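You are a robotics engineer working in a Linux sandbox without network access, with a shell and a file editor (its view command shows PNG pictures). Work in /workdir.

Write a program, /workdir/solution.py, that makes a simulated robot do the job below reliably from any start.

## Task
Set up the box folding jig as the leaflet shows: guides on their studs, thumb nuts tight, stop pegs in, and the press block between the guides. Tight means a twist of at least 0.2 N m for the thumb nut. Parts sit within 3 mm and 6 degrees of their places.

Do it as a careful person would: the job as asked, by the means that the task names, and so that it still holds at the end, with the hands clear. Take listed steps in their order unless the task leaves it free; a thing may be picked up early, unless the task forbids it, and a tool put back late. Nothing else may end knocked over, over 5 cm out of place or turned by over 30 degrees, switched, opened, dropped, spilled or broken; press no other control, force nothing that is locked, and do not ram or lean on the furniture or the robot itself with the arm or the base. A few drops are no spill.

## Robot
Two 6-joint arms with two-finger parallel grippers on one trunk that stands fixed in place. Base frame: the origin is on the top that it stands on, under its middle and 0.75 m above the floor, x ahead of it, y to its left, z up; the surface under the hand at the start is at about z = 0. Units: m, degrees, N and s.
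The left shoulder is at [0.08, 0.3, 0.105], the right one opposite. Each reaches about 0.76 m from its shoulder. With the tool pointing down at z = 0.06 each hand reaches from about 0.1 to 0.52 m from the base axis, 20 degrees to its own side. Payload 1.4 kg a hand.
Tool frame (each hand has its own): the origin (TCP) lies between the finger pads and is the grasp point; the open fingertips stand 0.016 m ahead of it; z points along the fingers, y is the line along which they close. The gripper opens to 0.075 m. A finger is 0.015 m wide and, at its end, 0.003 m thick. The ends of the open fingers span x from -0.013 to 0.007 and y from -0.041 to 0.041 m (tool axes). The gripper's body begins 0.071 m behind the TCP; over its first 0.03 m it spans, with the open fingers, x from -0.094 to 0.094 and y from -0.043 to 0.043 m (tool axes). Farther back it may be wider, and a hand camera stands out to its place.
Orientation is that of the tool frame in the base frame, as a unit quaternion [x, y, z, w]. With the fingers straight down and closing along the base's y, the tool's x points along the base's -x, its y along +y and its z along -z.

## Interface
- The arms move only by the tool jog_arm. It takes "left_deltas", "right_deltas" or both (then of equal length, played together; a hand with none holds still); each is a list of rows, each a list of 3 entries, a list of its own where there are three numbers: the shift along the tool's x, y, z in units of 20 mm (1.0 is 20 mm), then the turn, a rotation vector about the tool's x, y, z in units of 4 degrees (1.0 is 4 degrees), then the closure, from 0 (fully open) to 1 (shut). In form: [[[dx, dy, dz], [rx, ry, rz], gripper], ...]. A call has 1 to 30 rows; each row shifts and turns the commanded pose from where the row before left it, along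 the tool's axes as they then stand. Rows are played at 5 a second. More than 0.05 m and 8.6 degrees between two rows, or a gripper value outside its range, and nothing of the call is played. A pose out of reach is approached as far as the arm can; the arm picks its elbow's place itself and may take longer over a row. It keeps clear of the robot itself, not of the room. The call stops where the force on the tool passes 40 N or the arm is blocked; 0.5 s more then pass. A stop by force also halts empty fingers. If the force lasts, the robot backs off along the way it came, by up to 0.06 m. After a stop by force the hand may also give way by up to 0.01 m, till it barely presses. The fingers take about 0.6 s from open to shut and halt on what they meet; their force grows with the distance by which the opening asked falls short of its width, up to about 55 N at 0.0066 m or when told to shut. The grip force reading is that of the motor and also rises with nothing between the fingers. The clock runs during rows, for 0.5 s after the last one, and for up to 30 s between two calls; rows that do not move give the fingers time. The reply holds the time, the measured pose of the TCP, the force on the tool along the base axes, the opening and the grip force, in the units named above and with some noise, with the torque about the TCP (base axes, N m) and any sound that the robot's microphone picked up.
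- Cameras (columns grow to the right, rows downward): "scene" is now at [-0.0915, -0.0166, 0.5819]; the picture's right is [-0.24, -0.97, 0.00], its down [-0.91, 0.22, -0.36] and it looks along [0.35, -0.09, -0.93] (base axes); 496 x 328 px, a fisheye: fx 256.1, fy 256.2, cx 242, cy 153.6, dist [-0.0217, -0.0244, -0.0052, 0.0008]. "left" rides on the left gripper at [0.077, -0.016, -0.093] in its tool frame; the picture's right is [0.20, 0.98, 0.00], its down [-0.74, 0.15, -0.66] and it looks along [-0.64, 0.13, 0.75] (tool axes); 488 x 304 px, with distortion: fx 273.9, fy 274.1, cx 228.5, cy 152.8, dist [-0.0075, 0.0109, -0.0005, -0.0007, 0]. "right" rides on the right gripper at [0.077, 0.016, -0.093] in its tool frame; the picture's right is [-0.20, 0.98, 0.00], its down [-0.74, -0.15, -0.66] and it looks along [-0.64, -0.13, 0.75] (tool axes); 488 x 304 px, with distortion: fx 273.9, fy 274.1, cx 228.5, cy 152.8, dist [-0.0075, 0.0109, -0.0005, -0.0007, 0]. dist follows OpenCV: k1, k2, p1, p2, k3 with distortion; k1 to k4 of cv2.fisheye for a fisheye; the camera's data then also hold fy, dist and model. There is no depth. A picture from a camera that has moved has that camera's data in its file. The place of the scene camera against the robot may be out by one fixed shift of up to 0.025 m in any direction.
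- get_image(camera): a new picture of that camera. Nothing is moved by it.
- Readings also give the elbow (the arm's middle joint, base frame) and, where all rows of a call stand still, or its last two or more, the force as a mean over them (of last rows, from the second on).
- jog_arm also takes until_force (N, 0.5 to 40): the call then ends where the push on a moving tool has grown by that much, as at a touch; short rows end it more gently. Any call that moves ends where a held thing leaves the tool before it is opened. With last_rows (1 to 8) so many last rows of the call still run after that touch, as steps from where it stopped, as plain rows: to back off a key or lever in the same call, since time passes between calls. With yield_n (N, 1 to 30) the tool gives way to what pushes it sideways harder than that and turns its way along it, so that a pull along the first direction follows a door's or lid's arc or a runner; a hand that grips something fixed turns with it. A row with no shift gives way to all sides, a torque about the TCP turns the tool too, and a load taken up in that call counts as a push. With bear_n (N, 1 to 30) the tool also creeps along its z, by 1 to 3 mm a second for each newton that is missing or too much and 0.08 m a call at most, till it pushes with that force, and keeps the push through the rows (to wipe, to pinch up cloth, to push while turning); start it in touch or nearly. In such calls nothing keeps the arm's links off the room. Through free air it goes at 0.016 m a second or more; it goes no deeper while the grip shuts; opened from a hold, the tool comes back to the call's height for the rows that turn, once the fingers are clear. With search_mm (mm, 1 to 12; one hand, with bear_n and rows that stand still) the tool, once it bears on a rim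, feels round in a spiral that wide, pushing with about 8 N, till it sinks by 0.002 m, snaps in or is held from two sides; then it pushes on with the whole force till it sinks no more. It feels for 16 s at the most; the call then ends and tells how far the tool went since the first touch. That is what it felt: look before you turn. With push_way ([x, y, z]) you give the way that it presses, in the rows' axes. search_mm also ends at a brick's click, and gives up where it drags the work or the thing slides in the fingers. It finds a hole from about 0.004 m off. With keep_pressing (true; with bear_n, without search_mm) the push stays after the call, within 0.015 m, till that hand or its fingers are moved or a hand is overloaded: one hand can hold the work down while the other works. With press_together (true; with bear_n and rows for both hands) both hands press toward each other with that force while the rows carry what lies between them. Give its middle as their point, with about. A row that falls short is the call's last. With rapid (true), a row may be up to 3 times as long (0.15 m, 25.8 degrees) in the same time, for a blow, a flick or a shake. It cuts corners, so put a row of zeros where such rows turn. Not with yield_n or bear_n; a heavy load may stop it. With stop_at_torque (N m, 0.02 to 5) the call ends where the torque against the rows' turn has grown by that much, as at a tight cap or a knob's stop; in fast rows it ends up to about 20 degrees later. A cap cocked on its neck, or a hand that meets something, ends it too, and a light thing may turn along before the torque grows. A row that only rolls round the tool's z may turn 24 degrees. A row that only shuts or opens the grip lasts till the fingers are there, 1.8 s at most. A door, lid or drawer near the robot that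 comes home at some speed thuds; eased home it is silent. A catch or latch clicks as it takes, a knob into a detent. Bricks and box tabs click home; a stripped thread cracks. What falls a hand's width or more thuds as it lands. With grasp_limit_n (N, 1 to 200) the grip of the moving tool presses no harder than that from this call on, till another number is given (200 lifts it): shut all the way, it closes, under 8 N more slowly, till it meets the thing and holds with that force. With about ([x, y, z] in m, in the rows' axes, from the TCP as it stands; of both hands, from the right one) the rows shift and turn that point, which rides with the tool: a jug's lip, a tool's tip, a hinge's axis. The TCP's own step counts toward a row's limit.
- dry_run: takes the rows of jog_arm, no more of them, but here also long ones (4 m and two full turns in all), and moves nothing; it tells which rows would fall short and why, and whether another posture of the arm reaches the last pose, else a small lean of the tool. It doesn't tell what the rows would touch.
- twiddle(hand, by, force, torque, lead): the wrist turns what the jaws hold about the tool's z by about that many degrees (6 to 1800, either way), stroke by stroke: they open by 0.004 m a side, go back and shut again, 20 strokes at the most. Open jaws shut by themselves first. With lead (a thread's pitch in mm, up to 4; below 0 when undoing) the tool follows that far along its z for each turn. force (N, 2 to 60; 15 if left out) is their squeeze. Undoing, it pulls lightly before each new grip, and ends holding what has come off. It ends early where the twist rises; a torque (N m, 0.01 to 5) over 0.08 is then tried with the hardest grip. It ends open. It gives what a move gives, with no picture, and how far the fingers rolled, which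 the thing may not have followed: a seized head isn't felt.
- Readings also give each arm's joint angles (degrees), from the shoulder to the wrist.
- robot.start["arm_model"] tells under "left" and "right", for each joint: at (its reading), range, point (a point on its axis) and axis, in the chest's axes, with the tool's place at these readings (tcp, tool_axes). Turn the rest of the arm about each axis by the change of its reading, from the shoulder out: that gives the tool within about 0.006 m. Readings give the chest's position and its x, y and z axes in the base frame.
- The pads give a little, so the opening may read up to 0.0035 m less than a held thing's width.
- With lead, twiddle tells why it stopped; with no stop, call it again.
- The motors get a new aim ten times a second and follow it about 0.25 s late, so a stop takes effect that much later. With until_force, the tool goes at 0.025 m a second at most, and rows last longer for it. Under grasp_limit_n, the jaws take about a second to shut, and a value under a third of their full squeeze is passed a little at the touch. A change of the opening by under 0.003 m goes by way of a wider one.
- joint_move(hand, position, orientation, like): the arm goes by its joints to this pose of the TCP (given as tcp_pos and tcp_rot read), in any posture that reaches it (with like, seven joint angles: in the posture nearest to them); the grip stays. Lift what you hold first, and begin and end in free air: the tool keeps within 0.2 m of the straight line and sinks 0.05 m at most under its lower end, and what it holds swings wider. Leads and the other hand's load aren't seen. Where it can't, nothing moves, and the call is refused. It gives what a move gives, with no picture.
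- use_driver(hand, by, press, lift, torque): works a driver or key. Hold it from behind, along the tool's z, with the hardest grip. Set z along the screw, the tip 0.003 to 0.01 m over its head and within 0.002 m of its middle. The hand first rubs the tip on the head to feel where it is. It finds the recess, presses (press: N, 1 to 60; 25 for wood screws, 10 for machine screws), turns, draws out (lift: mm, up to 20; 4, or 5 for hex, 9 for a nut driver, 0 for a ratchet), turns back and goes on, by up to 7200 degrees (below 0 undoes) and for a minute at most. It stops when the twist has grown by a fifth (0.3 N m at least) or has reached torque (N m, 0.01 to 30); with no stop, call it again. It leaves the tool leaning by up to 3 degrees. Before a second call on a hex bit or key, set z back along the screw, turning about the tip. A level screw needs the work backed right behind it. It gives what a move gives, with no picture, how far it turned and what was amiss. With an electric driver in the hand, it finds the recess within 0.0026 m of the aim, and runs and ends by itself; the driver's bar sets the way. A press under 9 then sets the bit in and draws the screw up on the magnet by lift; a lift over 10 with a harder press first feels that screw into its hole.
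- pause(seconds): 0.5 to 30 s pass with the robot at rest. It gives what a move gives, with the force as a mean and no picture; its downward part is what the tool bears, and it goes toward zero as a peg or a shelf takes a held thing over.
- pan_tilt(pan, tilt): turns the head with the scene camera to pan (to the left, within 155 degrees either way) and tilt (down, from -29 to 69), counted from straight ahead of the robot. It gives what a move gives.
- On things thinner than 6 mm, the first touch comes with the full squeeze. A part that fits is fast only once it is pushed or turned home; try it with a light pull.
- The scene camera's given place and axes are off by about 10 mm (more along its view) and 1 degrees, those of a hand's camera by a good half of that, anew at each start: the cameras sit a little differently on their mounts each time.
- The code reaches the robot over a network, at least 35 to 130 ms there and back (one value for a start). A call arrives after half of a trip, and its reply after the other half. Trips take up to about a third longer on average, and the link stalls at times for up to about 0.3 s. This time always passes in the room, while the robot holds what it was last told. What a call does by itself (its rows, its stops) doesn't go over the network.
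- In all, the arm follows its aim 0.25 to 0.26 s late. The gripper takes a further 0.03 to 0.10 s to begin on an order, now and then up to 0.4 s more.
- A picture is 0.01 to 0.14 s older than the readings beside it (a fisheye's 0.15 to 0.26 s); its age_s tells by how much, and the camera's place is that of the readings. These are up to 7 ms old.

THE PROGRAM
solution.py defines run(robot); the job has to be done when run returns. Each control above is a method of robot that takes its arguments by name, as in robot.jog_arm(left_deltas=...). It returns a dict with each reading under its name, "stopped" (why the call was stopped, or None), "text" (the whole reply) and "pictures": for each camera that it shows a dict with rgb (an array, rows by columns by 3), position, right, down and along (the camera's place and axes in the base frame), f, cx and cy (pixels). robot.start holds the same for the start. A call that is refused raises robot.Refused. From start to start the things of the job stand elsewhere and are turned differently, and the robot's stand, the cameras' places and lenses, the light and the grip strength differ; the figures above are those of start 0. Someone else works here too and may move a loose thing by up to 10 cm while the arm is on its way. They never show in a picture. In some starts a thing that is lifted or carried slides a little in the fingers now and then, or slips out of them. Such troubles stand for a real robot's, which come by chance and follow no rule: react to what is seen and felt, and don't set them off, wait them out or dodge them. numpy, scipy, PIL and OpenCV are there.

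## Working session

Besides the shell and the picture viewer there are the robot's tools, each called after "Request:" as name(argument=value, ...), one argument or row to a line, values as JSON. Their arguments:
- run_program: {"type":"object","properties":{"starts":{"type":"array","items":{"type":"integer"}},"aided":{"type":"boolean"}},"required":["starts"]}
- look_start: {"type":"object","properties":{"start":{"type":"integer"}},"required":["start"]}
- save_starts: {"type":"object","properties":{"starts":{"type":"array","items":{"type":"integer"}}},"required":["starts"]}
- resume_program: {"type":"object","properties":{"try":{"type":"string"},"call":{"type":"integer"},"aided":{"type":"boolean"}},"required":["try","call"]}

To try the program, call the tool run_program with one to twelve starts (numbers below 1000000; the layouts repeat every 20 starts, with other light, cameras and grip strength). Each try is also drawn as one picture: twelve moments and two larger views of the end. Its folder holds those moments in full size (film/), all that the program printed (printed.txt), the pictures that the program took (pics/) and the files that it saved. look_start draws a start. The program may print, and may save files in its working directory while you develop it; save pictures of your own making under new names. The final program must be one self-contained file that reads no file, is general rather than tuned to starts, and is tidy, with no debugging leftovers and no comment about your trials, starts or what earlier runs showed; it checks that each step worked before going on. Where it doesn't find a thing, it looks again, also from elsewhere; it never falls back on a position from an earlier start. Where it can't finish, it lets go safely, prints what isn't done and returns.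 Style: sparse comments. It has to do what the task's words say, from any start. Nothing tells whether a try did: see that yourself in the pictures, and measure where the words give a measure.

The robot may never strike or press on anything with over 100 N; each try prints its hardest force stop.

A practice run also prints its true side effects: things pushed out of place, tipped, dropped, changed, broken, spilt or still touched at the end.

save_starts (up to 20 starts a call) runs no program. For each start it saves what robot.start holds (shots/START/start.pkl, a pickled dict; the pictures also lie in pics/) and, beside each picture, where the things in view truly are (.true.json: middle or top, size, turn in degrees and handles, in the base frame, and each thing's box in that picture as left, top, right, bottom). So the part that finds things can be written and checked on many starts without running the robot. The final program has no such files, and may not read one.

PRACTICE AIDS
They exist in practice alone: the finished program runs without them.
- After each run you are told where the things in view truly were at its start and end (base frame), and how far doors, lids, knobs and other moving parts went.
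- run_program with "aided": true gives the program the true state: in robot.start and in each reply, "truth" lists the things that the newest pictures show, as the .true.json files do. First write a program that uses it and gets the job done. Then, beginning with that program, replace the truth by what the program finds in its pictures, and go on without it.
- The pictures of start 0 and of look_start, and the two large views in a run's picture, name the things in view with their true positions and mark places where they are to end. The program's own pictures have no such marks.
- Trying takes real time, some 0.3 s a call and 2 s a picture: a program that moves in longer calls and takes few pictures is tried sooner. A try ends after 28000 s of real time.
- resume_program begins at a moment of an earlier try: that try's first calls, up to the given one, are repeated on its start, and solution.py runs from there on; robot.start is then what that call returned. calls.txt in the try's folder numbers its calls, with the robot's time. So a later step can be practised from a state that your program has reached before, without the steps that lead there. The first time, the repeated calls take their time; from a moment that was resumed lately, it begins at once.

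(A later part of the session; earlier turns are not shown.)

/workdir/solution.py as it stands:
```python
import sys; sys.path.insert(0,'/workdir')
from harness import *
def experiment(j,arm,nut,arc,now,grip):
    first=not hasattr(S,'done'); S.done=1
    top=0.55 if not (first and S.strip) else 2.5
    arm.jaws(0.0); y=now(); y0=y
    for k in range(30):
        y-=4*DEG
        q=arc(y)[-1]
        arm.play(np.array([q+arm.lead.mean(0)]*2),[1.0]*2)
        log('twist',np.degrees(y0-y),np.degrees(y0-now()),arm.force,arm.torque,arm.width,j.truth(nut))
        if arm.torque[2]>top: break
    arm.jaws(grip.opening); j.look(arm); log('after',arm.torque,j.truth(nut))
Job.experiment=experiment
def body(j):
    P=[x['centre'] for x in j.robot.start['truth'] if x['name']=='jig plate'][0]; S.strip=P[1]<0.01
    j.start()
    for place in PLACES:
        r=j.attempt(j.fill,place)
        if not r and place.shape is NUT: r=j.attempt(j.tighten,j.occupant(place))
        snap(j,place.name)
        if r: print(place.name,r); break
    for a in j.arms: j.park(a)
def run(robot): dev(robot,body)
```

View /tmp/m.png

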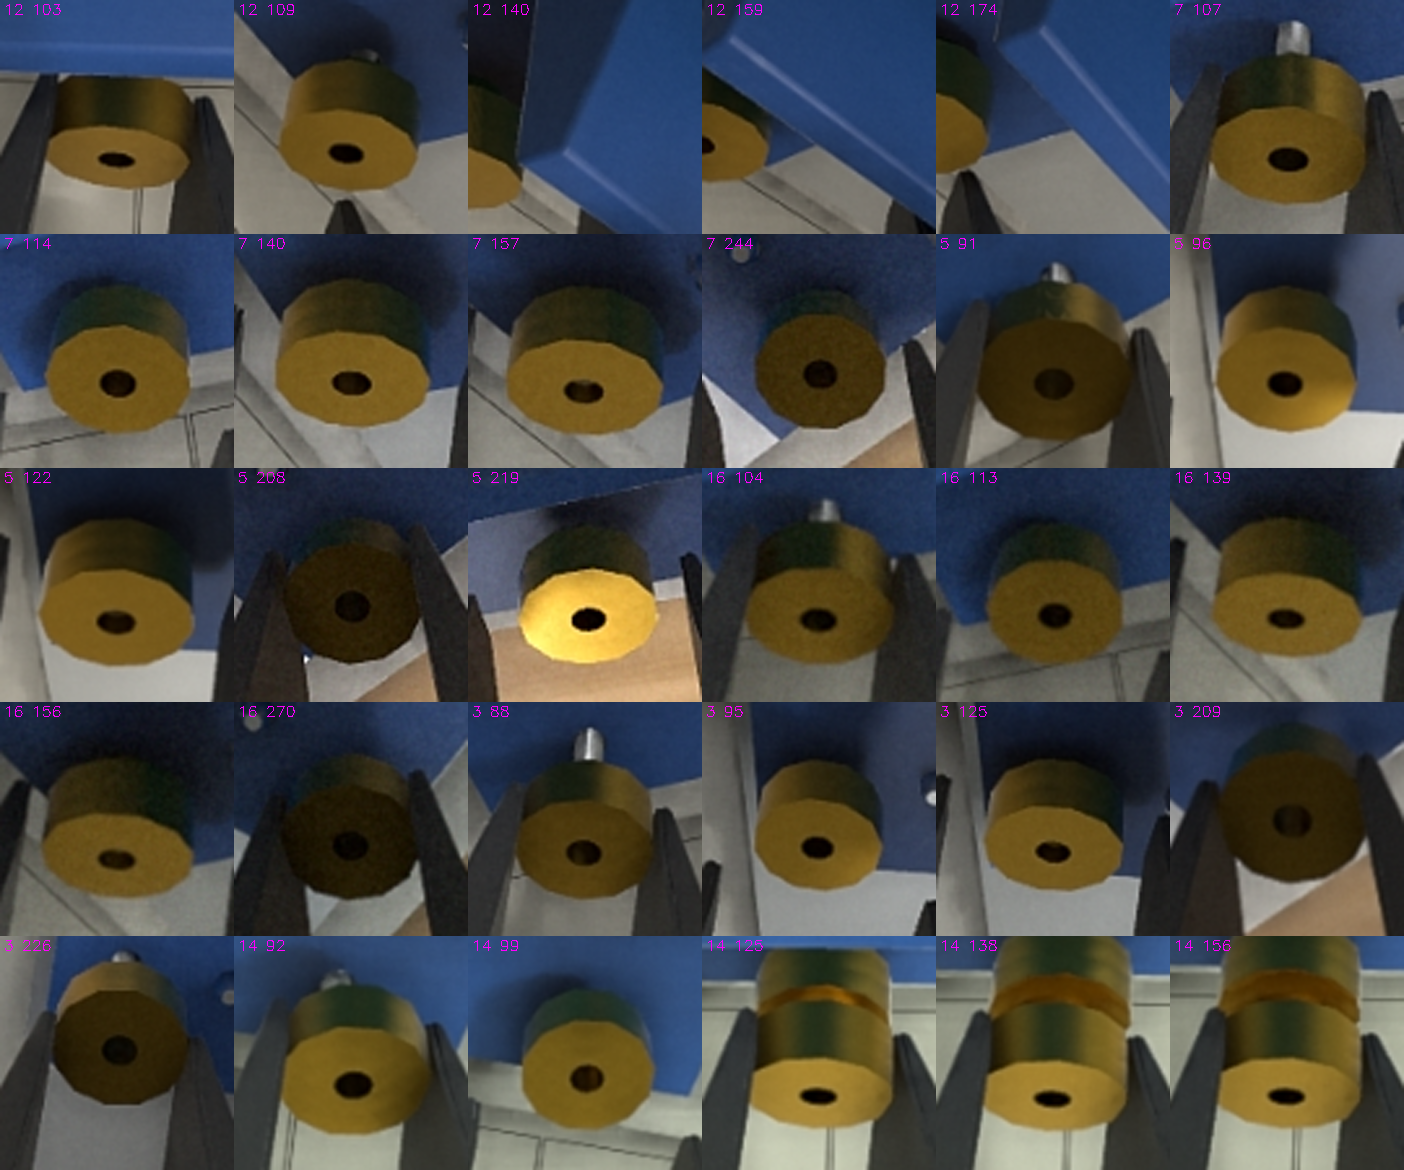

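```bash
cd /workdir; wc -l src/*.py harness.py solution.py fake.py rp.py; cat src/a_geom.py src/b_shapes.py
```

```text
  133 src/a_geom.py
  133 src/b_shapes.py
  325 src/c_vision.py
  212 src/d_arm.py
  112 src/e_plan.py
  192 src/f_eyes.py
  237 src/g_moves.py
  204 src/h_job.py
   79 harness.py
   24 solution.py
   95 fake.py
   42 rp.py
 1788 total
import cv2
import numpy as np
from scipy.linalg import block_diag
from scipy.spatial import ConvexHull
from scipy.spatial.transform import Rotation

MM = 0.001
DEG = np.pi / 180
X, Y, Z = np.eye(3)
DOWN = np.diag([-1.0, 1.0, -1.0])


# ---------------------------------------------------------------- geometry

def rot(v):
    return cv2.Rodrigues(np.asarray(v, float))[0]


def rotvec(R):
    return Rotation.from_matrix(R).as_rotvec()


def frame(R=np.eye(3), p=(0, 0, 0)):
    T = np.eye(4)
    T[:3, :3], T[:3, 3] = R, p
    return T


def flat(x, y, z, yaw=0.0):
    return frame(rot(Z * yaw), (x, y, z))


def inv(T):
    return frame(T[:3, :3].T, -T[:3, :3].T @ T[:3, 3])


def apply(T, points):
    return np.asarray(points, float) @ T[:3, :3].T + T[:3, 3]


def moved(T, d):
    """Shift by d[:3] and turn by d[3:] about the frame's origin, along the outer axes."""
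    return frame(rot(d[3:]) @ T[:3, :3], T[:3, 3] + d[:3])


def offset(A, B):
    """The d with moved(B, d) == A."""
    return np.r_[A[:3, 3] - B[:3, 3], rotvec(A[:3, :3] @ B[:3, :3].T)]


def shifted(T, v):
    return frame(T[:3, :3], T[:3, 3] + v)


def heading(T):
    return np.arctan2(T[1, 0], T[0, 0])


def wrap(a, period=2 * np.pi):
    return (a + period / 2) % period - period / 2


def norm(v):
    return np.linalg.norm(v, axis=-1)


def unit(v):
    return v / (norm(v)[..., None] + 1e-12)


def angle(a, b):
    return np.arccos(np.clip(a @ b, -1, 1))


def skew(v):
    return np.cross(np.eye(3), v)


def spread(*sigmas):
    """A pose's covariance from deviations in mm (three) and degrees (three)."""
    return np.diag(np.multiply(sigmas, np.repeat([MM, DEG], 3)) ** 2)


def carried(arm):
    """How a small motion of a frame moves another that is fixed to it at the distance arm."""
    return np.block([[np.eye(3), -skew(arm)], [np.zeros((3, 3)), np.eye(3)]])


class Piece:
    """A convex solid, given by its corners in mm."""

    def __init__(self, corners, colour=None):
        self.points = np.asarray(corners, float) * MM
        self.colour = colour
        hull = ConvexHull(self.points)
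        self.facets = hull.equations
        self.planes = self.facets[np.unique(np.round(self.facets, 6), axis=0, return_index=True)[1]]
        self.edges = np.array([(*np.delete(s, k), f, g) for f, s in enumerate(hull.simplices)
                               for k, g in enumerate(hull.neighbors[f])
                               if f < g and self.facets[f, :3] @ self.facets[g, :3] < 1 - 1e-8])
        self.centre = (self.points.min(0) + self.points.max(0)) / 2
        self.radius = norm(self.points - self.centre).max()

    def hit(self, origin, rays):
        """Distance along each ray to the solid, inf where it misses."""
        out = np.full(len(rays), np.inf)
        to = self.centre - origin
        near = np.flatnonzero(to @ to - (rays @ to) ** 2 < self.radius ** 2)
        if len(near):
            rate = rays[near] @ self.planes[:, :3].T
            rate[np.abs(rate) < 1e-12] = 1e-12
            t = -(self.planes[:, :3] @ origin + self.planes[:, 3]) / rate
            enter = np.where(rate < 0, t, 0).max(1)
            leave = np.where(rate > 0, t, np.inf).min(1)
            out[near] = np.where(enter < leave, enter, np.inf)
        return out

    def gap(self, points):
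        """A lower bound of the points' distance from the solid; negative inside."""
        return (points @ self.planes[:, :3].T + self.planes[:, 3]).max(1)


def box(x0, x1, y0, y1, z0, z1):
    return [(x, y, z) for x in (x0, x1) for y in (y0, y1) for z in (z0, z1)]


def lathe(profile, x=0.0, y=0.0, sides=20):
    a = np.arange(sides) * 2 * np.pi / sides
    return np.vstack([np.c_[x + r * np.cos(a), y + r * np.sin(a), np.full(sides, z)] for r, z in profile])


def extrude(profile, width):
    return [(x, y, z) for y in (-width / 2, width / 2) for x, z in profile]
from a_geom import *  # build: drop


# ---------------------------------------------------------------- the things
# The world frame lies on the table under the middle of the plate, x away from the robot.

BOARD_TOP, PLATE_TOP = 8 * MM, 20 * MM
STUDS = {"near": (-114.5, 0, np.pi), "far": (114.5, 0, 0.0),
         "left": (0, 123.5, np.pi / 2), "right": (0, -123.5, -np.pi / 2)}
PEG_HOLES = {"near left": (-96, 105), "far right": (96, -105)}
HOLDER, HOLDER_HOLES = (-130, -100, -312, -208), [(-115, -227), (-115, -293)]
THREAD_TOP, NUT_SEAT, PITCH = 34 * MM, 28 * MM, 1 * MM


class Shape:
    """Convex pieces, rims of holes, the period of the turn about z and the ways to lie at rest."""

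    def __init__(self, colour, pieces, rims=(), period=2 * np.pi, rests=()):
        self.colour, self.pieces, self.rims, self.period = colour, pieces, rims, period
        self.points = np.vstack([piece.points for piece in pieces])
        self.centre = (self.points.min(0) + self.points.max(0)) / 2
        self.radius = norm(self.points - self.centre).max()
        self.rests = [np.eye(3), *rests]
        edges = [piece.points[piece.edges[:, :2]] for piece in pieces]
        skin = np.vstack([np.linspace(a, b, int(norm(b - a) / (3 * MM)) + 2) for a, b in np.vstack(edges)])
        self.skin = skin[np.unique(np.round(skin / (2.5 * MM)), axis=0, return_index=True)[1]]


class Body:
    def __init__(self, shape, T=np.eye(4), name=""):
        self.shape, self.T, self.name = shape, T, name
        self.found = self.seen = False
        self.home = None

    @property
    def centre(self):
        return apply(self.T, self.shape.centre)


def ring(x, y, z, r):
    return lathe([(r, z)], x, y, 16) * MM, 1


def guide(colour, width):
    """Its origin lies under the stud's hole, its wall toward -x."""
    foot = extrude([(-51, 0), (15.6, 0), (15.6, 8.5), (-51, 8.5)], width - 0.02)
    wall = extrude([(-52, 0), (-38.4, 0), (-38.4, 44.2), (-44.3, 44.2), (-52, 24.2)], width)
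    return Shape(colour, [Piece(foot, colour), Piece(wall, colour)], [ring(0, 0, 8.5, 3.6), ring(-23.9, 0, 8.5, 3.5)],
                 rests=[rot(X * np.pi / 2), rot(-X * np.pi / 2), rot(-Y * np.pi / 2)])


def finger(side):
    """In the tool frame, with the jaws shut."""
    levels = [(12.9, 12.3, 6.4, 6.9, -5.4, -0.3, 2.65), (-14.1, -14.1, 6.4, 7.2, -28.4, 0.5, 7.16),
              (-50, -50, 8.4, 7, -61, 2.95, 22.4), (-71, -71, 9, 7, -70, 4.7, 26)]
    cuts = np.array([[(a, inner, z), (b, outer, z), (c, inner, back), (c, outer, back)]
                     for z, back, a, b, c, inner, outer in levels]) * (1, side, 1)
    return Shape("dark", [Piece(np.vstack(cuts[k:k + 2]), "dark" if k < 2 else None) for k in range(3)])


GUIDES = {"blue": guide("blue", 57.5), "yellow": guide("yellow", 41.6)}
NUT = Shape("yellow", [Piece(lathe([(12.8, 5.5), (12.8, 16.5)], sides=24), "yellow"),
                       Piece(lathe([(8, 0), (8, 5.6)], sides=12))], [ring(0, 0, 16.5, 3.27)], period=0)
PEG = Shape("red", [Piece(lathe([(8, 0.4), (8, 24.3), (5.3, 32)]), "red"),
                    Piece(lathe([(3, -9), (4, -7), (4, 0.5)], sides=10))], period=0, rests=[rot(Y * np.pi / 2)])
BLOCK = Shape("wood", [Piece(box(-58.2, 58.2, -67.8, 67.8, 0, 12.1), "wood"), Piece(lathe([(11, 12), (11, 50)])),
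                       Piece(lathe([(11, 48), (18, 55), (18, 60.3), (14, 66)]), "wood")], period=np.pi)
FINGERS = {side: finger(side) for side in (1, -1)}
HAND = Shape("dark", [Piece(box(-94, 15, -52, 52, -130, -71))])
CAMERA = Shape("dark", [Piece(box(-17, 17, -17, 17, -28, 5))])

BOARD = Body(Shape("grey", [Piece(box(-160, 160, -370, 370, 0, 8), "grey")]), name="board")
PLATE = Body(Shape("steel", [Piece(box(-134.5, 134.5, -143.5, 143.5, 8, 20))],
                   [ring(x, y, 20, 4.5) for x, y in PEG_HOLES.values()]), name="plate")
MAT = Body(Shape("green", [Piece(box(-60.1, 60.1, -69.1, 69.1, 20.2, 20.4), "green")]), name="mat")
PINS = Body(Shape("steel", [Piece(lathe([(3, 20), (3, top)], x - back * np.cos(a), y - back * np.sin(a), 8))
                            for x, y, a in STUDS.values() for back, top in ((0, 41), (24, 32))]), name="studs")
RACK = Body(Shape("white", [Piece(box(*HOLDER, 8, 20))], [ring(x, y, 20, 4.5) for x, y in HOLDER_HOLES]), name="holder")
TABLE = Body(Shape("table", [Piece(box(-300, 300, -500, 500, -20, 0))]), name="table")
LEAFLET = Body(Shape("paper", [Piece(extrude([(160, 0), (353, 265), (353, 0)], 420))]), name="leaflet")
FIXED = [BOARD, PLATE, MAT, PINS, RACK]


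def ground(x, y):
    """The height of the fixed surface at a place."""
    x, y = x / MM, y / MM
    if (abs(x) < 134.5 and abs(y) < 143.5) or (HOLDER[0] < x < HOLDER[1] and HOLDER[2] < y < HOLDER[3]):
        return PLATE_TOP
    return BOARD_TOP if abs(x) < 160 and abs(y) < 370 else 0.0


def resting(shape, R, x, y):
    """The pose of a thing turned by R that rests with its middle at x, y."""
    T = frame(R, np.r_[x, y, 0] - R @ shape.centre)
    plugged = shape is PEG and R[2, 2] > 0.9
    T[2, 3] = ground(x, y) - (0 if plugged else (shape.points @ R[2]).min())
    return T


def settled(shape, T):
    """The pose at rest that T is close to; T itself if there is none."""
    for rest in shape.rests:
        rested = resting(shape, rot(np.cross(T[:3, :3] @ rest[2], Z)) @ T[:3, :3], *apply(T, shape.centre)[:2])
        if angle(T[2, :3], rest[2]) < 4 * DEG and abs(rested[2, 3] - T[2, 3]) < 3 * MM:
            return rested
    return T


class Place:
    """Where a thing is to go; a fit begins when the thing is entry above it, at its point tip."""

    def __init__(self, name, shape, T, entry=0.0, tip=0.0):
        self.name, self.shape, self.T, self.entry, self.tip = name, shape, T, entry * MM, Z * tip * MM

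    def has(self, part):
        d = offset(part.T, self.T)
        turn = wrap(d[5], self.shape.period) if self.shape.period else 0.0
        if self.shape is NUT:
            d[2] = max(d[2], 0)
        return (part.shape is self.shape and norm(d[:2]) < (4 if self.shape is BLOCK else 2.8) * MM
                and abs(d[2]) < 2.8 * MM and angle(part.T[:3, 2], Z) < 6 * DEG and abs(turn) < 6 * DEG)


def peg_hole(name, x, y):
    return Place(name, PEG, flat(x * MM, y * MM, PLATE_TOP), 9, -9)


PLACES = ([Place(side + " guide", GUIDES["yellow" if y else "blue"], flat(x * MM, y * MM, PLATE_TOP, yaw), 21)
           for side, (x, y, yaw) in STUDS.items()]
          + [Place(side + " thumb nut", NUT, flat(STUDS[side][0] * MM, STUDS[side][1] * MM, THREAD_TOP), 7)
             for side in ("far", "left", "near", "right")]
          + [peg_hole(side + " stop peg", x, y) for side, (x, y) in PEG_HOLES.items()]
          + [Place("press block", BLOCK, flat(0, 0, PLATE_TOP), 44)])
```

```bash
cd /workdir; cat src/c_vision.py src/d_arm.py
```

```text
from b_shapes import *  # build: drop


# ---------------------------------------------------------------- pictures

GRAZING = 0.2
WARM = ["yellow", "wood", "table"]


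def ramp(v, low, high):
    return np.clip((v - low) / (high - low), 0, 1).astype(np.float32)


class View:
    """One picture with its lens, its colour maps and the camera's pose T."""

    def __init__(self, picture):
        self.f = np.array([picture["f"], picture.get("fy", picture["f"])])
        self.c = np.array([picture["cx"], picture["cy"]])
        self.dist = np.array(picture.get("dist", np.zeros(5)), float)
        self.fisheye = picture.get("model") == "fisheye"
        axes = np.c_[picture["right"], picture["down"], picture["along"]]
        self.T = frame(Rotation.from_matrix(axes).as_matrix(), picture["position"])
        light = cv2.GaussianBlur((picture["rgb"].astype(np.float32) / 255) ** 2.2, (0, 0), 0.7)
        rgb = 255 * light ** (1 / 2.2)
        self.size = np.array(rgb.shape[1::-1])
        few = rgb[::3, ::3].reshape(-1, 3)
        few = few[(np.ptp(few, axis=1) < 0.25 * few.max(1)) & (few.max(1) > 70) & (few.max(1) < 245)]
        if len(few) > 300:
            grey = np.median(few / few.mean(1, keepdims=True), axis=0)
            rgb = rgb / grey.astype(np.float32)
        self.rgb, self.light = rgb, light
        r, g, b = np.moveaxis(rgb, 2, 0)
        total = r + g + b + 20
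        yellowness, redness = (np.minimum(r, g) - b) / total, (r - g) / total
        red = ramp(redness, 0.15, 0.22) * ramp(yellowness, 0.14, 0.09)
        warm = ramp((r - b) / total, 0.07, 0.14) * (1 - red)
        self.maps = {
            "green": ramp(-redness, 0.04, 0.09) * ramp((g - b) / total, -0.01, 0.02),
            "blue": ramp((b - r) / total, 0.06, 0.15) * ramp((b - g) / total, 0.02, 0.06),
            "yellow": warm * ramp(yellowness, 0.06, 0.12),
            "gold": warm * ramp(yellowness, 0.13, 0.18),
            "red": red,
            "wood": warm * ramp(yellowness, 0.22, 0.16),
            "grey": ramp(np.ptp(rgb, axis=2) / total, 0.12, 0.06) * ramp(total, 120, 180),
            "dark": ramp(rgb.max(2), 110, 80) * ramp(np.ptp(rgb, axis=2), 26, 14),
        }

    def lens(self, p):
        """Camera coordinates to pixels."""
        k = self.dist
        if self.fisheye:
            r = np.hypot(p[:, 0], p[:, 1]) + 1e-12
            a = np.arctan2(r, p[:, 2])
            bent = a * (1 + k[0] * a ** 2 + k[1] * a ** 4 + k[2] * a ** 6 + k[3] * a ** 8)
            return p[:, :2] * (np.where(a < 1.35, bent, a) / r)[:, None] * self.f + self.c
        x, y = (p[:, :2] / np.maximum(p[:, 2:], 0.005)).T
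        r2 = np.minimum(x * x + y * y, 2.0)
        s = 1 + r2 * (k[0] + r2 * (k[1] + r2 * k[4]))
        near = r2 < 2.0
        u = x * s + near * (2 * k[2] * x * y + k[3] * (r2 + 2 * x * x))
        v = y * s + near * (2 * k[3] * x * y + k[2] * (r2 + 2 * y * y))
        return np.c_[u, v] * self.f + self.c

    def project(self, points):
        return self.lens(apply(inv(self.T), np.atleast_2d(points)))

    def rays(self, pixels):
        """Unit rays through the pixels, in the base frame."""
        pixels = np.atleast_2d(pixels)
        m = (pixels - self.c) / self.f
        for _ in range(7 if self.fisheye else 3):
            r = norm(m)[:, None] + 1e-12
            d = np.c_[m * np.sin(r) / r, np.cos(r)] if self.fisheye else np.c_[m, np.ones(len(m))]
            m = m + (pixels - self.lens(d)) / self.f
        return unit(d) @ self.T[:3, :3].T

    def on_plane(self, pixels, z):
        rays = self.rays(pixels)
        return self.T[:3, 3] + rays * ((z - self.T[2, 3]) / np.minimum(rays[:, 2], -1e-3))[:, None]

    def inside(self, pixels, border=0):
        return np.all((pixels >= border) & (pixels <= self.size - 1 - border), axis=-1)

    def sample(self, image, pixels):
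        grid = np.ascontiguousarray(pixels.reshape(len(pixels), -1, 2), np.float32)
        out = cv2.remap(image, grid, None, cv2.INTER_LINEAR, borderMode=cv2.BORDER_REPLICATE)
        return out.reshape(pixels.shape[:-1] + image.shape[2:])


def cast(view, bodies, pixels):
    """For each pixel the index of the nearest body (-1: none) and its distance."""
    rays = view.rays(pixels)
    depth = np.full(len(rays), np.inf)
    index = np.full(len(rays), -1)
    for i, body in enumerate(bodies):
        eye = apply(inv(body.T), view.T[:3, 3])
        local = rays @ body.T[:3, :3]
        for piece in body.shape.pieces:
            t = piece.hit(eye, local)
            index[t < depth] = i
            depth = np.minimum(depth, t)
    return index, depth


def outline(view, body, spacing):
    """Samples along a body's contours and the rims of its holes.

    Gives the points (body frame), pixels, outward normals in the picture and a rim flag.
    """
    eye = apply(inv(body.T), view.T[:3, 3])
    to_camera = inv(view.T) @ body.T
    starts, ends, inner, rim = [], [], [], []
    for piece in body.shape.pieces:
        if piece.colour:
            front = piece.facets[:, :3] @ eye + piece.facets[:, 3] > 0
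            e = piece.edges[front[piece.edges[:, 2]] != front[piece.edges[:, 3]]]
            if len(piece.points) <= 12 and piece.colour in ("blue", "yellow"):
                facing = (piece.facets[:, :3] @ eye + piece.facets[:, 3]) / norm(eye - piece.centre)
                e = e[facing[e[:, 2:]].max(1) > GRAZING]
            starts.append(piece.points[e[:, 0]])
            ends.append(piece.points[e[:, 1]])
            inner.append(np.tile(piece.points.mean(0), (len(e), 1)))
            rim += [False] * len(e)
    for ring, side in body.shape.rims:
        centre = ring.mean(0)
        if side * unit(eye - centre)[2] > 0.35:
            starts.append(ring)
            ends.append(np.roll(ring, 1, 0))
            inner.append(2 * ring - centre)
            rim += [True] * len(ring)
    if not rim:
        return np.zeros((0, 3)), np.zeros((0, 2)), np.zeros((0, 2)), np.zeros(0, bool)
    a, b, inner, rim = np.vstack(starts), np.vstack(ends), np.vstack(inner), np.array(rim)
    reach = np.maximum(np.minimum(norm(a - eye), norm(b - eye)), 0.06)
    length = np.r_[0, np.cumsum(np.minimum(norm(np.cross(a - eye, b - eye)) / reach ** 2, 3) * view.f[0])]
    s = np.arange(spacing / 2, length[-1], spacing)
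    i = np.searchsorted(length, s) - 1
    points = a[i] + (b - a)[i] * ((s - length[i]) / (length[i + 1] - length[i]))[:, None]
    seen = apply(to_camera, points)
    pixels = view.lens(seen)
    along = unit(view.lens(apply(to_camera, points + 1e-4 * unit(b - a)[i])) - pixels)
    normals = np.c_[along[:, 1], -along[:, 0]]
    inward = view.lens(apply(to_camera, points + 1e-4 * unit(inner[i] - points))) - pixels
    normals *= -np.sign((normals * inward).sum(1))[:, None]
    keep = (seen[:, 2] > 0.02) & view.inside(pixels, 4)
    return points[keep], pixels[keep], normals[keep], rim[i][keep]


def visible_outline(view, body, bodies, spacing=3.0):
    """The outline's samples that nothing hides, each with a flag if its two sides are alike in colour."""
    points, pixels, normals, rim = outline(view, body, spacing)
    if not len(points):
        return points, pixels, normals, rim
    steps = np.array([-3.0, -0.7, 0.7, 3.5])
    probes = pixels[:, None] + normals[:, None] * steps[:, None]
    index, depth = (v.reshape(-1, 4) for v in cast(view, bodies, probes.reshape(-1, 2)))
    own = index == bodies.index(body)
    colours = np.array([b.shape.colour for b in bodies] + ["table"])[index]
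    distance = norm(apply(body.T, points) - view.T[:3, 3])
    clean = own[:, 0] & own[:, 1] & (depth[:, 1] > distance - 0.02) & (depth[:, 2:].min(1) > distance - 0.01)
    alike = np.isin(colours[:, 2:], WARM if body.shape.colour in WARM else body.shape.colour).any(1)
    apart = ~own[:, 2:].any(1) & (~alike | (not view.fisheye))
    keep = clean & np.where(rim, own.all(1) & (depth[:, 1] > distance - 0.003), apart)
    return points[keep], pixels[keep], normals[keep], (rim | alike)[keep]


def find_edges(view, colour, pixels, normals, alike, reach):
    """How far along its normal each sample's edge lies in the picture; nan where none is seen."""
    rows = np.arange(len(pixels))
    tangents = np.c_[-normals[:, 1], normals[:, 0]]

    def profile(image, at):
        centre = pixels[:, None] + normals[:, None] * at[..., None]
        return sum(view.sample(image, centre + k * tangents[:, None]) for k in (-1, 0, 1)) / 3

    shift, ok = np.zeros(len(pixels)), np.ones(len(pixels), bool)
    if colour in view.maps:
        at = np.arange(-reach - 3, reach + 3.1)
        member = profile(view.maps[colour], at[None])
        score = (member[:, :-6] + member[:, 1:-5] - member[:, 5:-1] - member[:, 6:]) / 2
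        sharp = score + 0.3 * (member[:, 2:-4] - member[:, 4:-2])
        best = np.argmax(sharp - 0.35 * np.abs(at[3:-3]) / reach, axis=1)
        shift = np.where(alike, 0, at[3:-3][best])
        ok = np.where(alike, reach <= 4, score[rows, best] > 0.5)
        width = 2.0
    else:
        width = float(reach)
    at = np.arange(-width - 1, width + 1.1, 0.5)
    rgb = profile(view.light, shift[:, None] + at)
    if colour in view.maps:
        contrast = unit(rgb[:, :2].mean(1) - rgb[:, -2:].mean(1))
        level = (rgb * contrast[:, None]).sum(2)
    else:
        level = rgb.sum(2) / np.sqrt(3)
    slope = (level[:, :-2] - level[:, 2:]) / (norm(rgb).mean(1, keepdims=True) + 0.02)
    k = np.argmax(slope[:, 1:-1], axis=1) + 1
    left, mid, right = slope[rows, k - 1], slope[rows, k], slope[rows, k + 1]
    ok &= (mid > 0.05) & (mid >= left) & (mid >= right)
    peak = at[k + 1] + 0.25 * (right - left) / np.maximum(2 * mid - left - right, 1e-6)
    return np.where(ok, shift + peak, np.nan)


def sees(view, body):
    p = apply(inv(view.T), body.centre)
    reach = norm(p)
    return reach < body.shape.radius or angle(p / reach, Z) < 0.9 + 0.4 * view.fisheye + body.shape.radius / reach


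def edge_samples(view, body, bodies, reach):
    """Outline points in the world, the pixel gradient of each, how far off its edge is seen and how many count."""
    points, pixels, normals, alike = visible_outline(view, body, bodies, 3.0 if reach < 5 else 6.0)
    if not len(points):
        return points, points, np.zeros(0), 0
    miss = find_edges(view, body.shape.colour, pixels, normals, alike, reach)
    if body is BOARD:
        beyond = pixels + normals * (np.nan_to_num(miss) + 4)[:, None]
        shaded = (points[:, 2] < BOARD_TOP - MM) & (not view.fisheye)
        miss[(view.sample(view.maps["wood"], beyond) < 0.5) | (points[:, 0] > 0.155) | shaded] = np.nan
    world = apply(body.T, points)
    seen = apply(inv(view.T), world)
    gradient = np.stack([((view.lens(seen + 1e-5 * e) - pixels) * normals).sum(1) / 1e-5 for e in np.eye(3)], 1)
    return world, gradient @ view.T[:3, :3].T, miss, len(miss) - (alike & np.isnan(miss)).sum() // 2


def fit(view, doubt, used, bodies, loose=None, riding=(), reaches=(12, 8, 5, 3, 3)):
    """Moves the camera and the loose bodies until the outlines of the used bodies lie on the picture's edges.

    doubt and the values of loose are covariances of poses; riding bodies move with the camera.
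    Gives the covariances afterwards and, for each body, the counts of samples and of those that fit.
    """
    loose = loose or {}
    slot = {body: slice(6 * k + 6, 6 * k + 12) for k, body in enumerate(loose)}
    prior = np.linalg.inv(block_diag(doubt, *loose.values()))
    bodies = [body for body in bodies if sees(view, body)]
    total = np.zeros(len(prior))
    for reach in reaches:
        rows, misses, owners, tally = [np.zeros((0, len(prior)))], [np.zeros(0)], [], {}
        for body in used:
            if body in bodies:
                world, gradient, miss, count = edge_samples(view, body, bodies, reach)
                J = np.zeros((len(miss), len(prior)))
                if body not in riding:
                    J[:, :6] = -np.c_[gradient, np.cross(world - view.T[:3, 3], gradient)]
                if body in slot:
                    J[:, slot[body]] = np.c_[gradient, np.cross(world - body.T[:3, 3], gradient)]
                ok = np.isfinite(miss)
                rows.append(J[ok])
                misses.append(miss[ok])
                owners += [body] * ok.sum()
                tally[body] = [count, 0]
        J, miss = np.vstack(rows), np.concatenate(misses)
        step = np.zeros(len(prior))
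        for scale in (0.7, 0.35, 0.25, 0.25):
            weight = (1 + ((miss - J @ step) / (reach * scale)) ** 2) ** -2 / (0.25 * reach) ** 2
            H = J.T @ (J * weight[:, None]) + prior
            step = np.linalg.solve(H, J.T @ (weight * miss) - prior @ total)
        total += step
        before, view.T = view.T, moved(view.T, step[:6])
        for body in loose:
            body.T = moved(body.T, step[slot[body]])
        for body in riding:
            body.T = view.T @ inv(before) @ body.T
    for body, good in zip(owners, np.abs(miss - J @ step) < 1.0):
        tally[body][1] += good
    cov = np.linalg.inv(H)
    return {view: cov[:6, :6], **{body: cov[k, k] for body, k in slot.items()}}, tally


def paint(view, bodies, grow=0):
    """The bodies' silhouette; without grow only their coloured pieces."""
    mask = np.zeros(view.size[::-1], np.uint8)
    for body in bodies:
        for piece in body.shape.pieces:
            seen = apply(inv(view.T) @ body.T, piece.points)
            if (grow or piece.colour) and seen[:, 2].min() > 0.005:
                corners = np.clip(view.lens(seen), -2000, 2000) * 16
                cv2.fillConvexPoly(mask, cv2.convexHull(corners.astype(np.int32)), 1, shift=4)
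    return cv2.dilate(mask, np.ones((2 * grow + 1,) * 2, np.uint8))


def colour_share(view, body, bodies):
    """How many pixels of a body should be in sight, and which share of them has its colour."""
    rows, columns = np.nonzero(cv2.erode(paint(view, [body]), np.ones((3, 3), np.uint8)))
    stride = len(rows) // 300 + 1
    rows, columns = rows[::stride], columns[::stride]
    if not len(rows):
        return 0, 0.0
    own = cast(view, bodies, np.c_[columns, rows].astype(float))[0] == bodies.index(body)
    return own.sum() * stride, view.maps[body.shape.colour][rows, columns][own].sum() / max(own.sum(), 1)


def slide(view, body, evidence, reach):
    """The best sum of evidence under the body's silhouette within reach, its area and its shift in pixels."""
    mask = paint(view, [body])
    x, y, w, h = cv2.boundingRect(mask)
    if not w:
        return -1.0, 1, np.zeros(2)
    padded = cv2.copyMakeBorder(evidence, reach, reach, reach, reach, cv2.BORDER_CONSTANT, value=0)
    window = padded[y:y + h + 2 * reach, x:x + w + 2 * reach]
    scores = cv2.matchTemplate(window, mask[y:y + h, x:x + w].astype(np.float32), cv2.TM_CCORR)
    _, best, _, at = cv2.minMaxLoc(scores)
    return best, int(mask.sum()), np.array(at, float) - reach


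def search(view, shape, evidence, tumbled=False):
    """Poses of a shape that cover blobs of the evidence, the best first, each with score and area."""
    blobs = cv2.morphologyEx((evidence > 0.3).astype(np.uint8), cv2.MORPH_OPEN, np.ones((2, 2), np.uint8))
    _, _, stats, centres = cv2.connectedComponentsWithStats(blobs)
    results = []
    for k in 1 + np.argsort(-stats[1:, 4])[:8]:
        spot = view.on_plane(centres[k], BOARD_TOP + shape.centre[2])[0]
        probe = Body(shape, resting(shape, np.eye(3), *spot[:2]))
        if not 0.2 < stats[k, 4] / max(paint(view, [probe]).sum(), 1) < 6:
            continue
        for n, rest in enumerate(shape.rests if tumbled else shape.rests[:1]):
            period = 2 * np.pi if n else shape.period
            for yaw in np.arange(0, period + 1e-6, 15 * DEG)[:-1] if period else [0.0]:
                place, R = spot, rot(Z * yaw) @ rest
                for reach in (int(stats[k, 2:4].max()) // 2 + 3, 4):
                    probe.T = resting(shape, R, *place[:2])
                    score, area, shift = slide(view, probe, evidence, reach)
                    place = view.on_plane(view.project(probe.centre) + shift, probe.centre[2])[0]
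                results.append((score, area, resting(shape, R, *place[:2])))
    return sorted(results, key=lambda result: -result[0])
from c_vision import *  # build: drop


# ---------------------------------------------------------------- the arms

class Chain:
    """An arm's kinematics in the base frame, for one set of joint angles or many."""

    def __init__(self, model, chest):
        self.real = [i for i, axis in enumerate(model["axis"]) if np.any(axis)]
        self.rest = np.radians(model["at"])[self.real]
        self.limits = np.radians(model["range"])[self.real]
        self.points = np.array(model["point"])[self.real] + chest
        self.axes = unit(np.array(model["axis"])[self.real])
        self.home = frame(Rotation.from_matrix(np.transpose(model["tool_axes"])).as_matrix(), model["tcp"] + chest)
        self.twists = np.zeros((6, 4, 4))
        for twist, axis, point in zip(self.twists, self.axes, self.points):
            twist[:3, :3], twist[:3, 3] = skew(axis), np.cross(point, axis)

    def forward(self, q):
        """The tool's pose and its Jacobian."""
        a = (q - self.rest)[..., None, None]
        steps = np.eye(4) + np.sin(a) * self.twists + (1 - np.cos(a)) * (self.twists @ self.twists)
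        for j in range(1, 6):
            steps[..., j, :, :] = steps[..., j - 1, :, :] @ steps[..., j, :, :]
        T = steps[..., 5, :, :] @ self.home
        axes = (steps[..., :3, :3] @ self.axes[..., None])[..., 0]
        points = (steps[..., :3, :3] @ self.points[..., None])[..., 0] + steps[..., :3, 3]
        return T, np.swapaxes(np.concatenate([np.cross(axes, T[..., None, :3, 3] - points), axes], -1), -1, -2)

    def inverse(self, goal, q=None):
        """Joint angles for a pose, and whether they reach it; the limits are not looked at."""
        if q is None:
            wrist = goal[..., :3, 3] - 0.04 * goal[..., :3, 0] - 0.18 * goal[..., :3, 2] - self.points[0]
            azimuth = np.arctan2(wrist[..., 1], wrist[..., 0])
            yaw = np.arctan2(-goal[..., 0, 1] - goal[..., 1, 0], goal[..., 1, 1] - goal[..., 0, 0])
            q = np.tile(self.rest, goal.shape[:-2] + (1,))
            q[..., 0], q[..., 5] = azimuth * self.axes[0, 2], wrap(yaw - azimuth) * self.axes[5, 2]
        weight = np.repeat([1.0, 0.2], 3)
        for _ in range(20):
            T, J = self.forward(q)
            turn = np.cross(T[..., :3, :3], goal[..., :3, :3], axis=-2).sum(-1) / 2
            miss = np.concatenate([goal[..., :3, 3] - T[..., :3, 3], turn], -1) * weight
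            if norm(miss).max() < 1e-6:
                break
            Jt = np.swapaxes(J, -1, -2) * weight
            step = np.linalg.solve(Jt @ np.swapaxes(Jt, -1, -2) + 1e-6 * np.eye(6), Jt @ miss[..., None])[..., 0]
            q = q + step / np.maximum(np.abs(step).max(-1, keepdims=True) / 0.4, 1)
        return q, norm(miss) < 1e-4


SPAN = 0.075
ROW = 0.2
SHOULDER = np.eye(6)[1]
PLAY = spread(0.8, 0.8, 0.6, 0.2, 0.2, 0.2)
FRICTION = np.radians([[0.45, 1.4, 1.1, 1.35, 1.2, 0.9], [-0.45, -1.9, -1.1, -1.45, -1.2, -0.85]])


class Trouble(Exception):
    """A step did not work."""


class Arm:
    """An arm whose true pose is learnt from its camera and whose joint friction is led by the command."""

    def __init__(self, call, side, start, base):
        self.call, self.side, self.base = call, side, base
        self.chain = Chain(start["arm_model"][side], np.array(start["chest position"]))
        self.offsets, self.nudge = np.zeros(6), np.zeros(6)
        self.cov = block_diag(spread(20, 20, 8, 0.7, 0.7, 2), np.diag(np.radians([2, 2, 2, 3.5, 3, 3]) ** 2), PLAY)
        self.lead = FRICTION.copy()
        self.held = self.grip = self.taken = self.command = None
        self.anchored = self.calibrated = self.parked = False
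        self.closure = 0.0
        self.q = self.chain.rest
        self.note(start)
        self.mount = inv(self.reading) @ View(start["pictures"][side]).T
        self.mount_cov = spread(7, 4, 7, 0.4, 0.4, 0.4)

    def note(self, reply):
        side, before = self.side, self.q
        self.reading = frame(Rotation.from_quat(reply[side + "_tcp_rot"]).as_matrix(), reply[side + "_tcp_pos"])
        self.q = self.chain.inverse(self.reading, np.radians(reply[side + "_joint angles"])[self.chain.real])[0]
        self.width = reply[side + "_width"]
        self.force, self.torque = np.array(reply[side + "_wrist_force"]), np.array(reply[side + "_torque"])
        keep = np.exp(-np.abs(self.q - before).sum() / (25 * DEG))
        self.nudge *= keep
        self.cov[12:] *= keep
        self.cov[:, 12:] *= keep
        self.cov[12:, 12:] += (1 - keep ** 2) * PLAY

    def pose(self, q=None):
        """The tool's pose in the world."""
        T = self.base @ self.chain.forward((self.q if q is None else q) + self.offsets)[0]
        T[..., :3, :3] = rot(self.nudge[3:]) @ T[..., :3, :3]
        T[..., :3, 3] += self.nudge[:3]
        return T

    def jacobian(self, point):
        """How the joints move a point that rides with the tool."""
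        J = np.kron(np.eye(2), self.base[:3, :3]) @ self.chain.forward(self.q + self.offsets)[1]
        return carried(point - self.pose()[:3, 3]) @ J

    def solve(self, T, seed=None):
        """Joint angles for tool poses in the world, and their distance from the limits (below 0: out of reach)."""
        T = np.array(T)
        T[..., :3, :3] = rot(-self.nudge[3:]) @ T[..., :3, :3]
        T[..., :3, 3] -= self.nudge[:3]
        q, reached = self.chain.inverse(inv(self.base) @ T, None if seed is None else seed + self.offsets)
        q = q - self.offsets
        room = np.minimum(q - self.chain.limits[:, 0], self.chain.limits[:, 1] - q).min(-1) - 2.2 * DEG
        return q, np.where(reached, room, -1.0)

    def camera(self):
        """The camera's pose and its Jacobian with respect to the learnt errors."""
        tool = self.pose()
        T = tool @ self.mount
        eye = T[:3, 3]
        return T, np.hstack([carried(eye - self.base[:3, 3]), self.jacobian(eye), carried(eye - tool[:3, 3])])

    def learn(self, seen, cov):
        """Takes in the camera's pose, and its covariance, as fitted to a picture."""
        for last in (False, True):
            T, J = self.camera()
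            prior = J @ self.cov @ J.T
            gain = self.cov @ J.T @ np.linalg.inv(prior)
            step = gain @ offset(seen, T)
            self.base = moved(self.base, step[:6])
            self.offsets += step[6:12]
            self.nudge += step[12:]
            if last:
                self.cov = self.cov - gain @ (prior - cov) @ gain.T

    def hand(self, T=None, width=None):
        T = self.pose() if T is None else T
        half = (self.width if width is None else width) / 2
        fingers = [Body(FINGERS[side], T @ flat(0, side * half, 0)) for side in (1, -1)]
        return fingers + [Body(HAND, T), Body(CAMERA, T @ self.mount)]

    def anchor(self):
        """Makes the commanded pose known again; in free air only."""
        low, high = self.chain.limits.T
        T = self.chain.forward(np.clip(self.q + self.lead.mean(0), low + 0.01, high - 0.01))[0]
        self.call("joint_move", hand=self.side, position=T[:3, 3].tolist(),
                  orientation=Rotation.from_matrix(T[:3, :3]).as_quat().tolist())
        self.command, self.anchored = T, True

    def play(self, aims, closures, **options):
        """Sends joint aims as rows."""
        low, high = self.chain.limits.T
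        stretch = 3 if options.get("rapid") else 1
        rows, command = [], self.command
        for T, closure in zip(self.chain.forward(np.clip(aims, low + 0.003, high - 0.003))[0], closures):
            d, start = offset(T, command), command
            count = int(max(norm(d[:3]) / 0.049, norm(d[3:]) / (8.5 * DEG)) / stretch) + 1
            for k in range(1, count + 1):
                after = T if k == count else moved(start, d * k / count)
                step, command = inv(command) @ after, after
                shift, turn = np.round([step[:3, 3] / 0.02, rotvec(step[:3, :3]) / (4 * DEG)], 9).tolist()
                rows.append([shift, turn, closure])
        self.parked = False
        for k in range(0, len(rows), 30):
            reply = self.call("jog_arm", **{self.side + "_deltas": rows[k:k + 30]}, **options)
            self.closure = rows[k:k + 30][-1][2]
            if reply["stopped"] or "out of reach" in reply["text"]:
                self.command, self.anchored = self.reading, False
                raise Trouble(reply["stopped"] or "a pose was out of reach")
        self.command = command

    def follow(self, path, speed=0.22, turn=60 * DEG, width=None, jaws_first=False, free=True, **options):
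        """Runs through joint angles, each joint's aim ahead by its friction; if free, it eases off at the end."""
        path = np.vstack([self.q, path])
        poses = self.chain.forward(path)[0]
        steps = np.array([offset(b, a) for a, b in zip(poses, poses[1:])])
        times = np.r_[0, np.cumsum(np.maximum(norm(steps[:, :3]) / speed, norm(steps[:, 3:]) / turn) + 1e-6)]
        count = int(times[-1] / ROW + 0.5) + 2
        pace = np.r_[0.0, 0.5, np.ones(count - 2), 0.4]
        samples = np.transpose([np.interp(np.cumsum(pace) / pace.sum() * times[-1], times, q) for q in path.T])
        aims, slack, way, run = [], self.q.copy(), np.zeros(6), np.zeros(6)
        for q in samples[1:]:
            going = np.abs(q - slack) > 0.06 * DEG
            run = np.where(going, np.where(np.sign(q - slack) == way, run, 0) + np.abs(q - slack), run)
            way, slack = np.where(going, np.sign(q - slack), way), np.where(going, q, slack)
            lead = np.choose((1 - way).astype(int), [self.lead[0], self.lead.mean(0), self.lead[1]])
            aims += [samples[0] + lead] * (not aims) + [q + lead]
        aims = [self.q + self.lead.mean(0)] * 2 * jaws_first + aims + [aims[-1]] + [path[-1] + self.lead.mean(0)] * free
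        closures = [self.closure if width is None else self.closure_for(width)] * len(aims)
        if jaws_first:
            closures[0] = self.closure
        self.play(np.array(aims), closures, rapid=bool(norm(steps[:, 3:]).sum() > 25 * DEG), **options)
        if free:
            miss = np.clip(path[-1] - self.q, -0.8 * DEG, 0.8 * DEG)
            gain = 0.3 * np.clip(run / (0.6 * DEG), 0, 1) * (np.abs(path[-1] - self.q) < 2 * DEG)
            self.lead += miss * gain * np.array([way > 0, way < 0])
            self.lead = FRICTION * np.clip(self.lead / FRICTION, 0.6, 1.45)

    def line(self, goal, start=None):
        """Joint angles along the straight way to a pose, as far as they are in reach."""
        q = self.q if start is None else start
        T = self.pose(q)
        d = offset(goal, T)
        count = int(max(norm(d[:3]) / (8 * MM), norm(d[3:]) / (6 * DEG))) + 1
        path, room = self.solve([moved(T, d * k / count) for k in range(1, count + 1)], q)
        return np.vstack([q, path[:np.argmax(np.r_[room, -1] < -1.5 * DEG)]])

    @staticmethod
    def closure_for(width):
        return float(np.clip(1 - width / SPAN, 0, 1))

    def jaws(self, width):
        """Eases the joints off and moves the fingers alone."""
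        self.play(np.array([self.q + self.lead.mean(0)] * 2), [self.closure, self.closure_for(width)])
```

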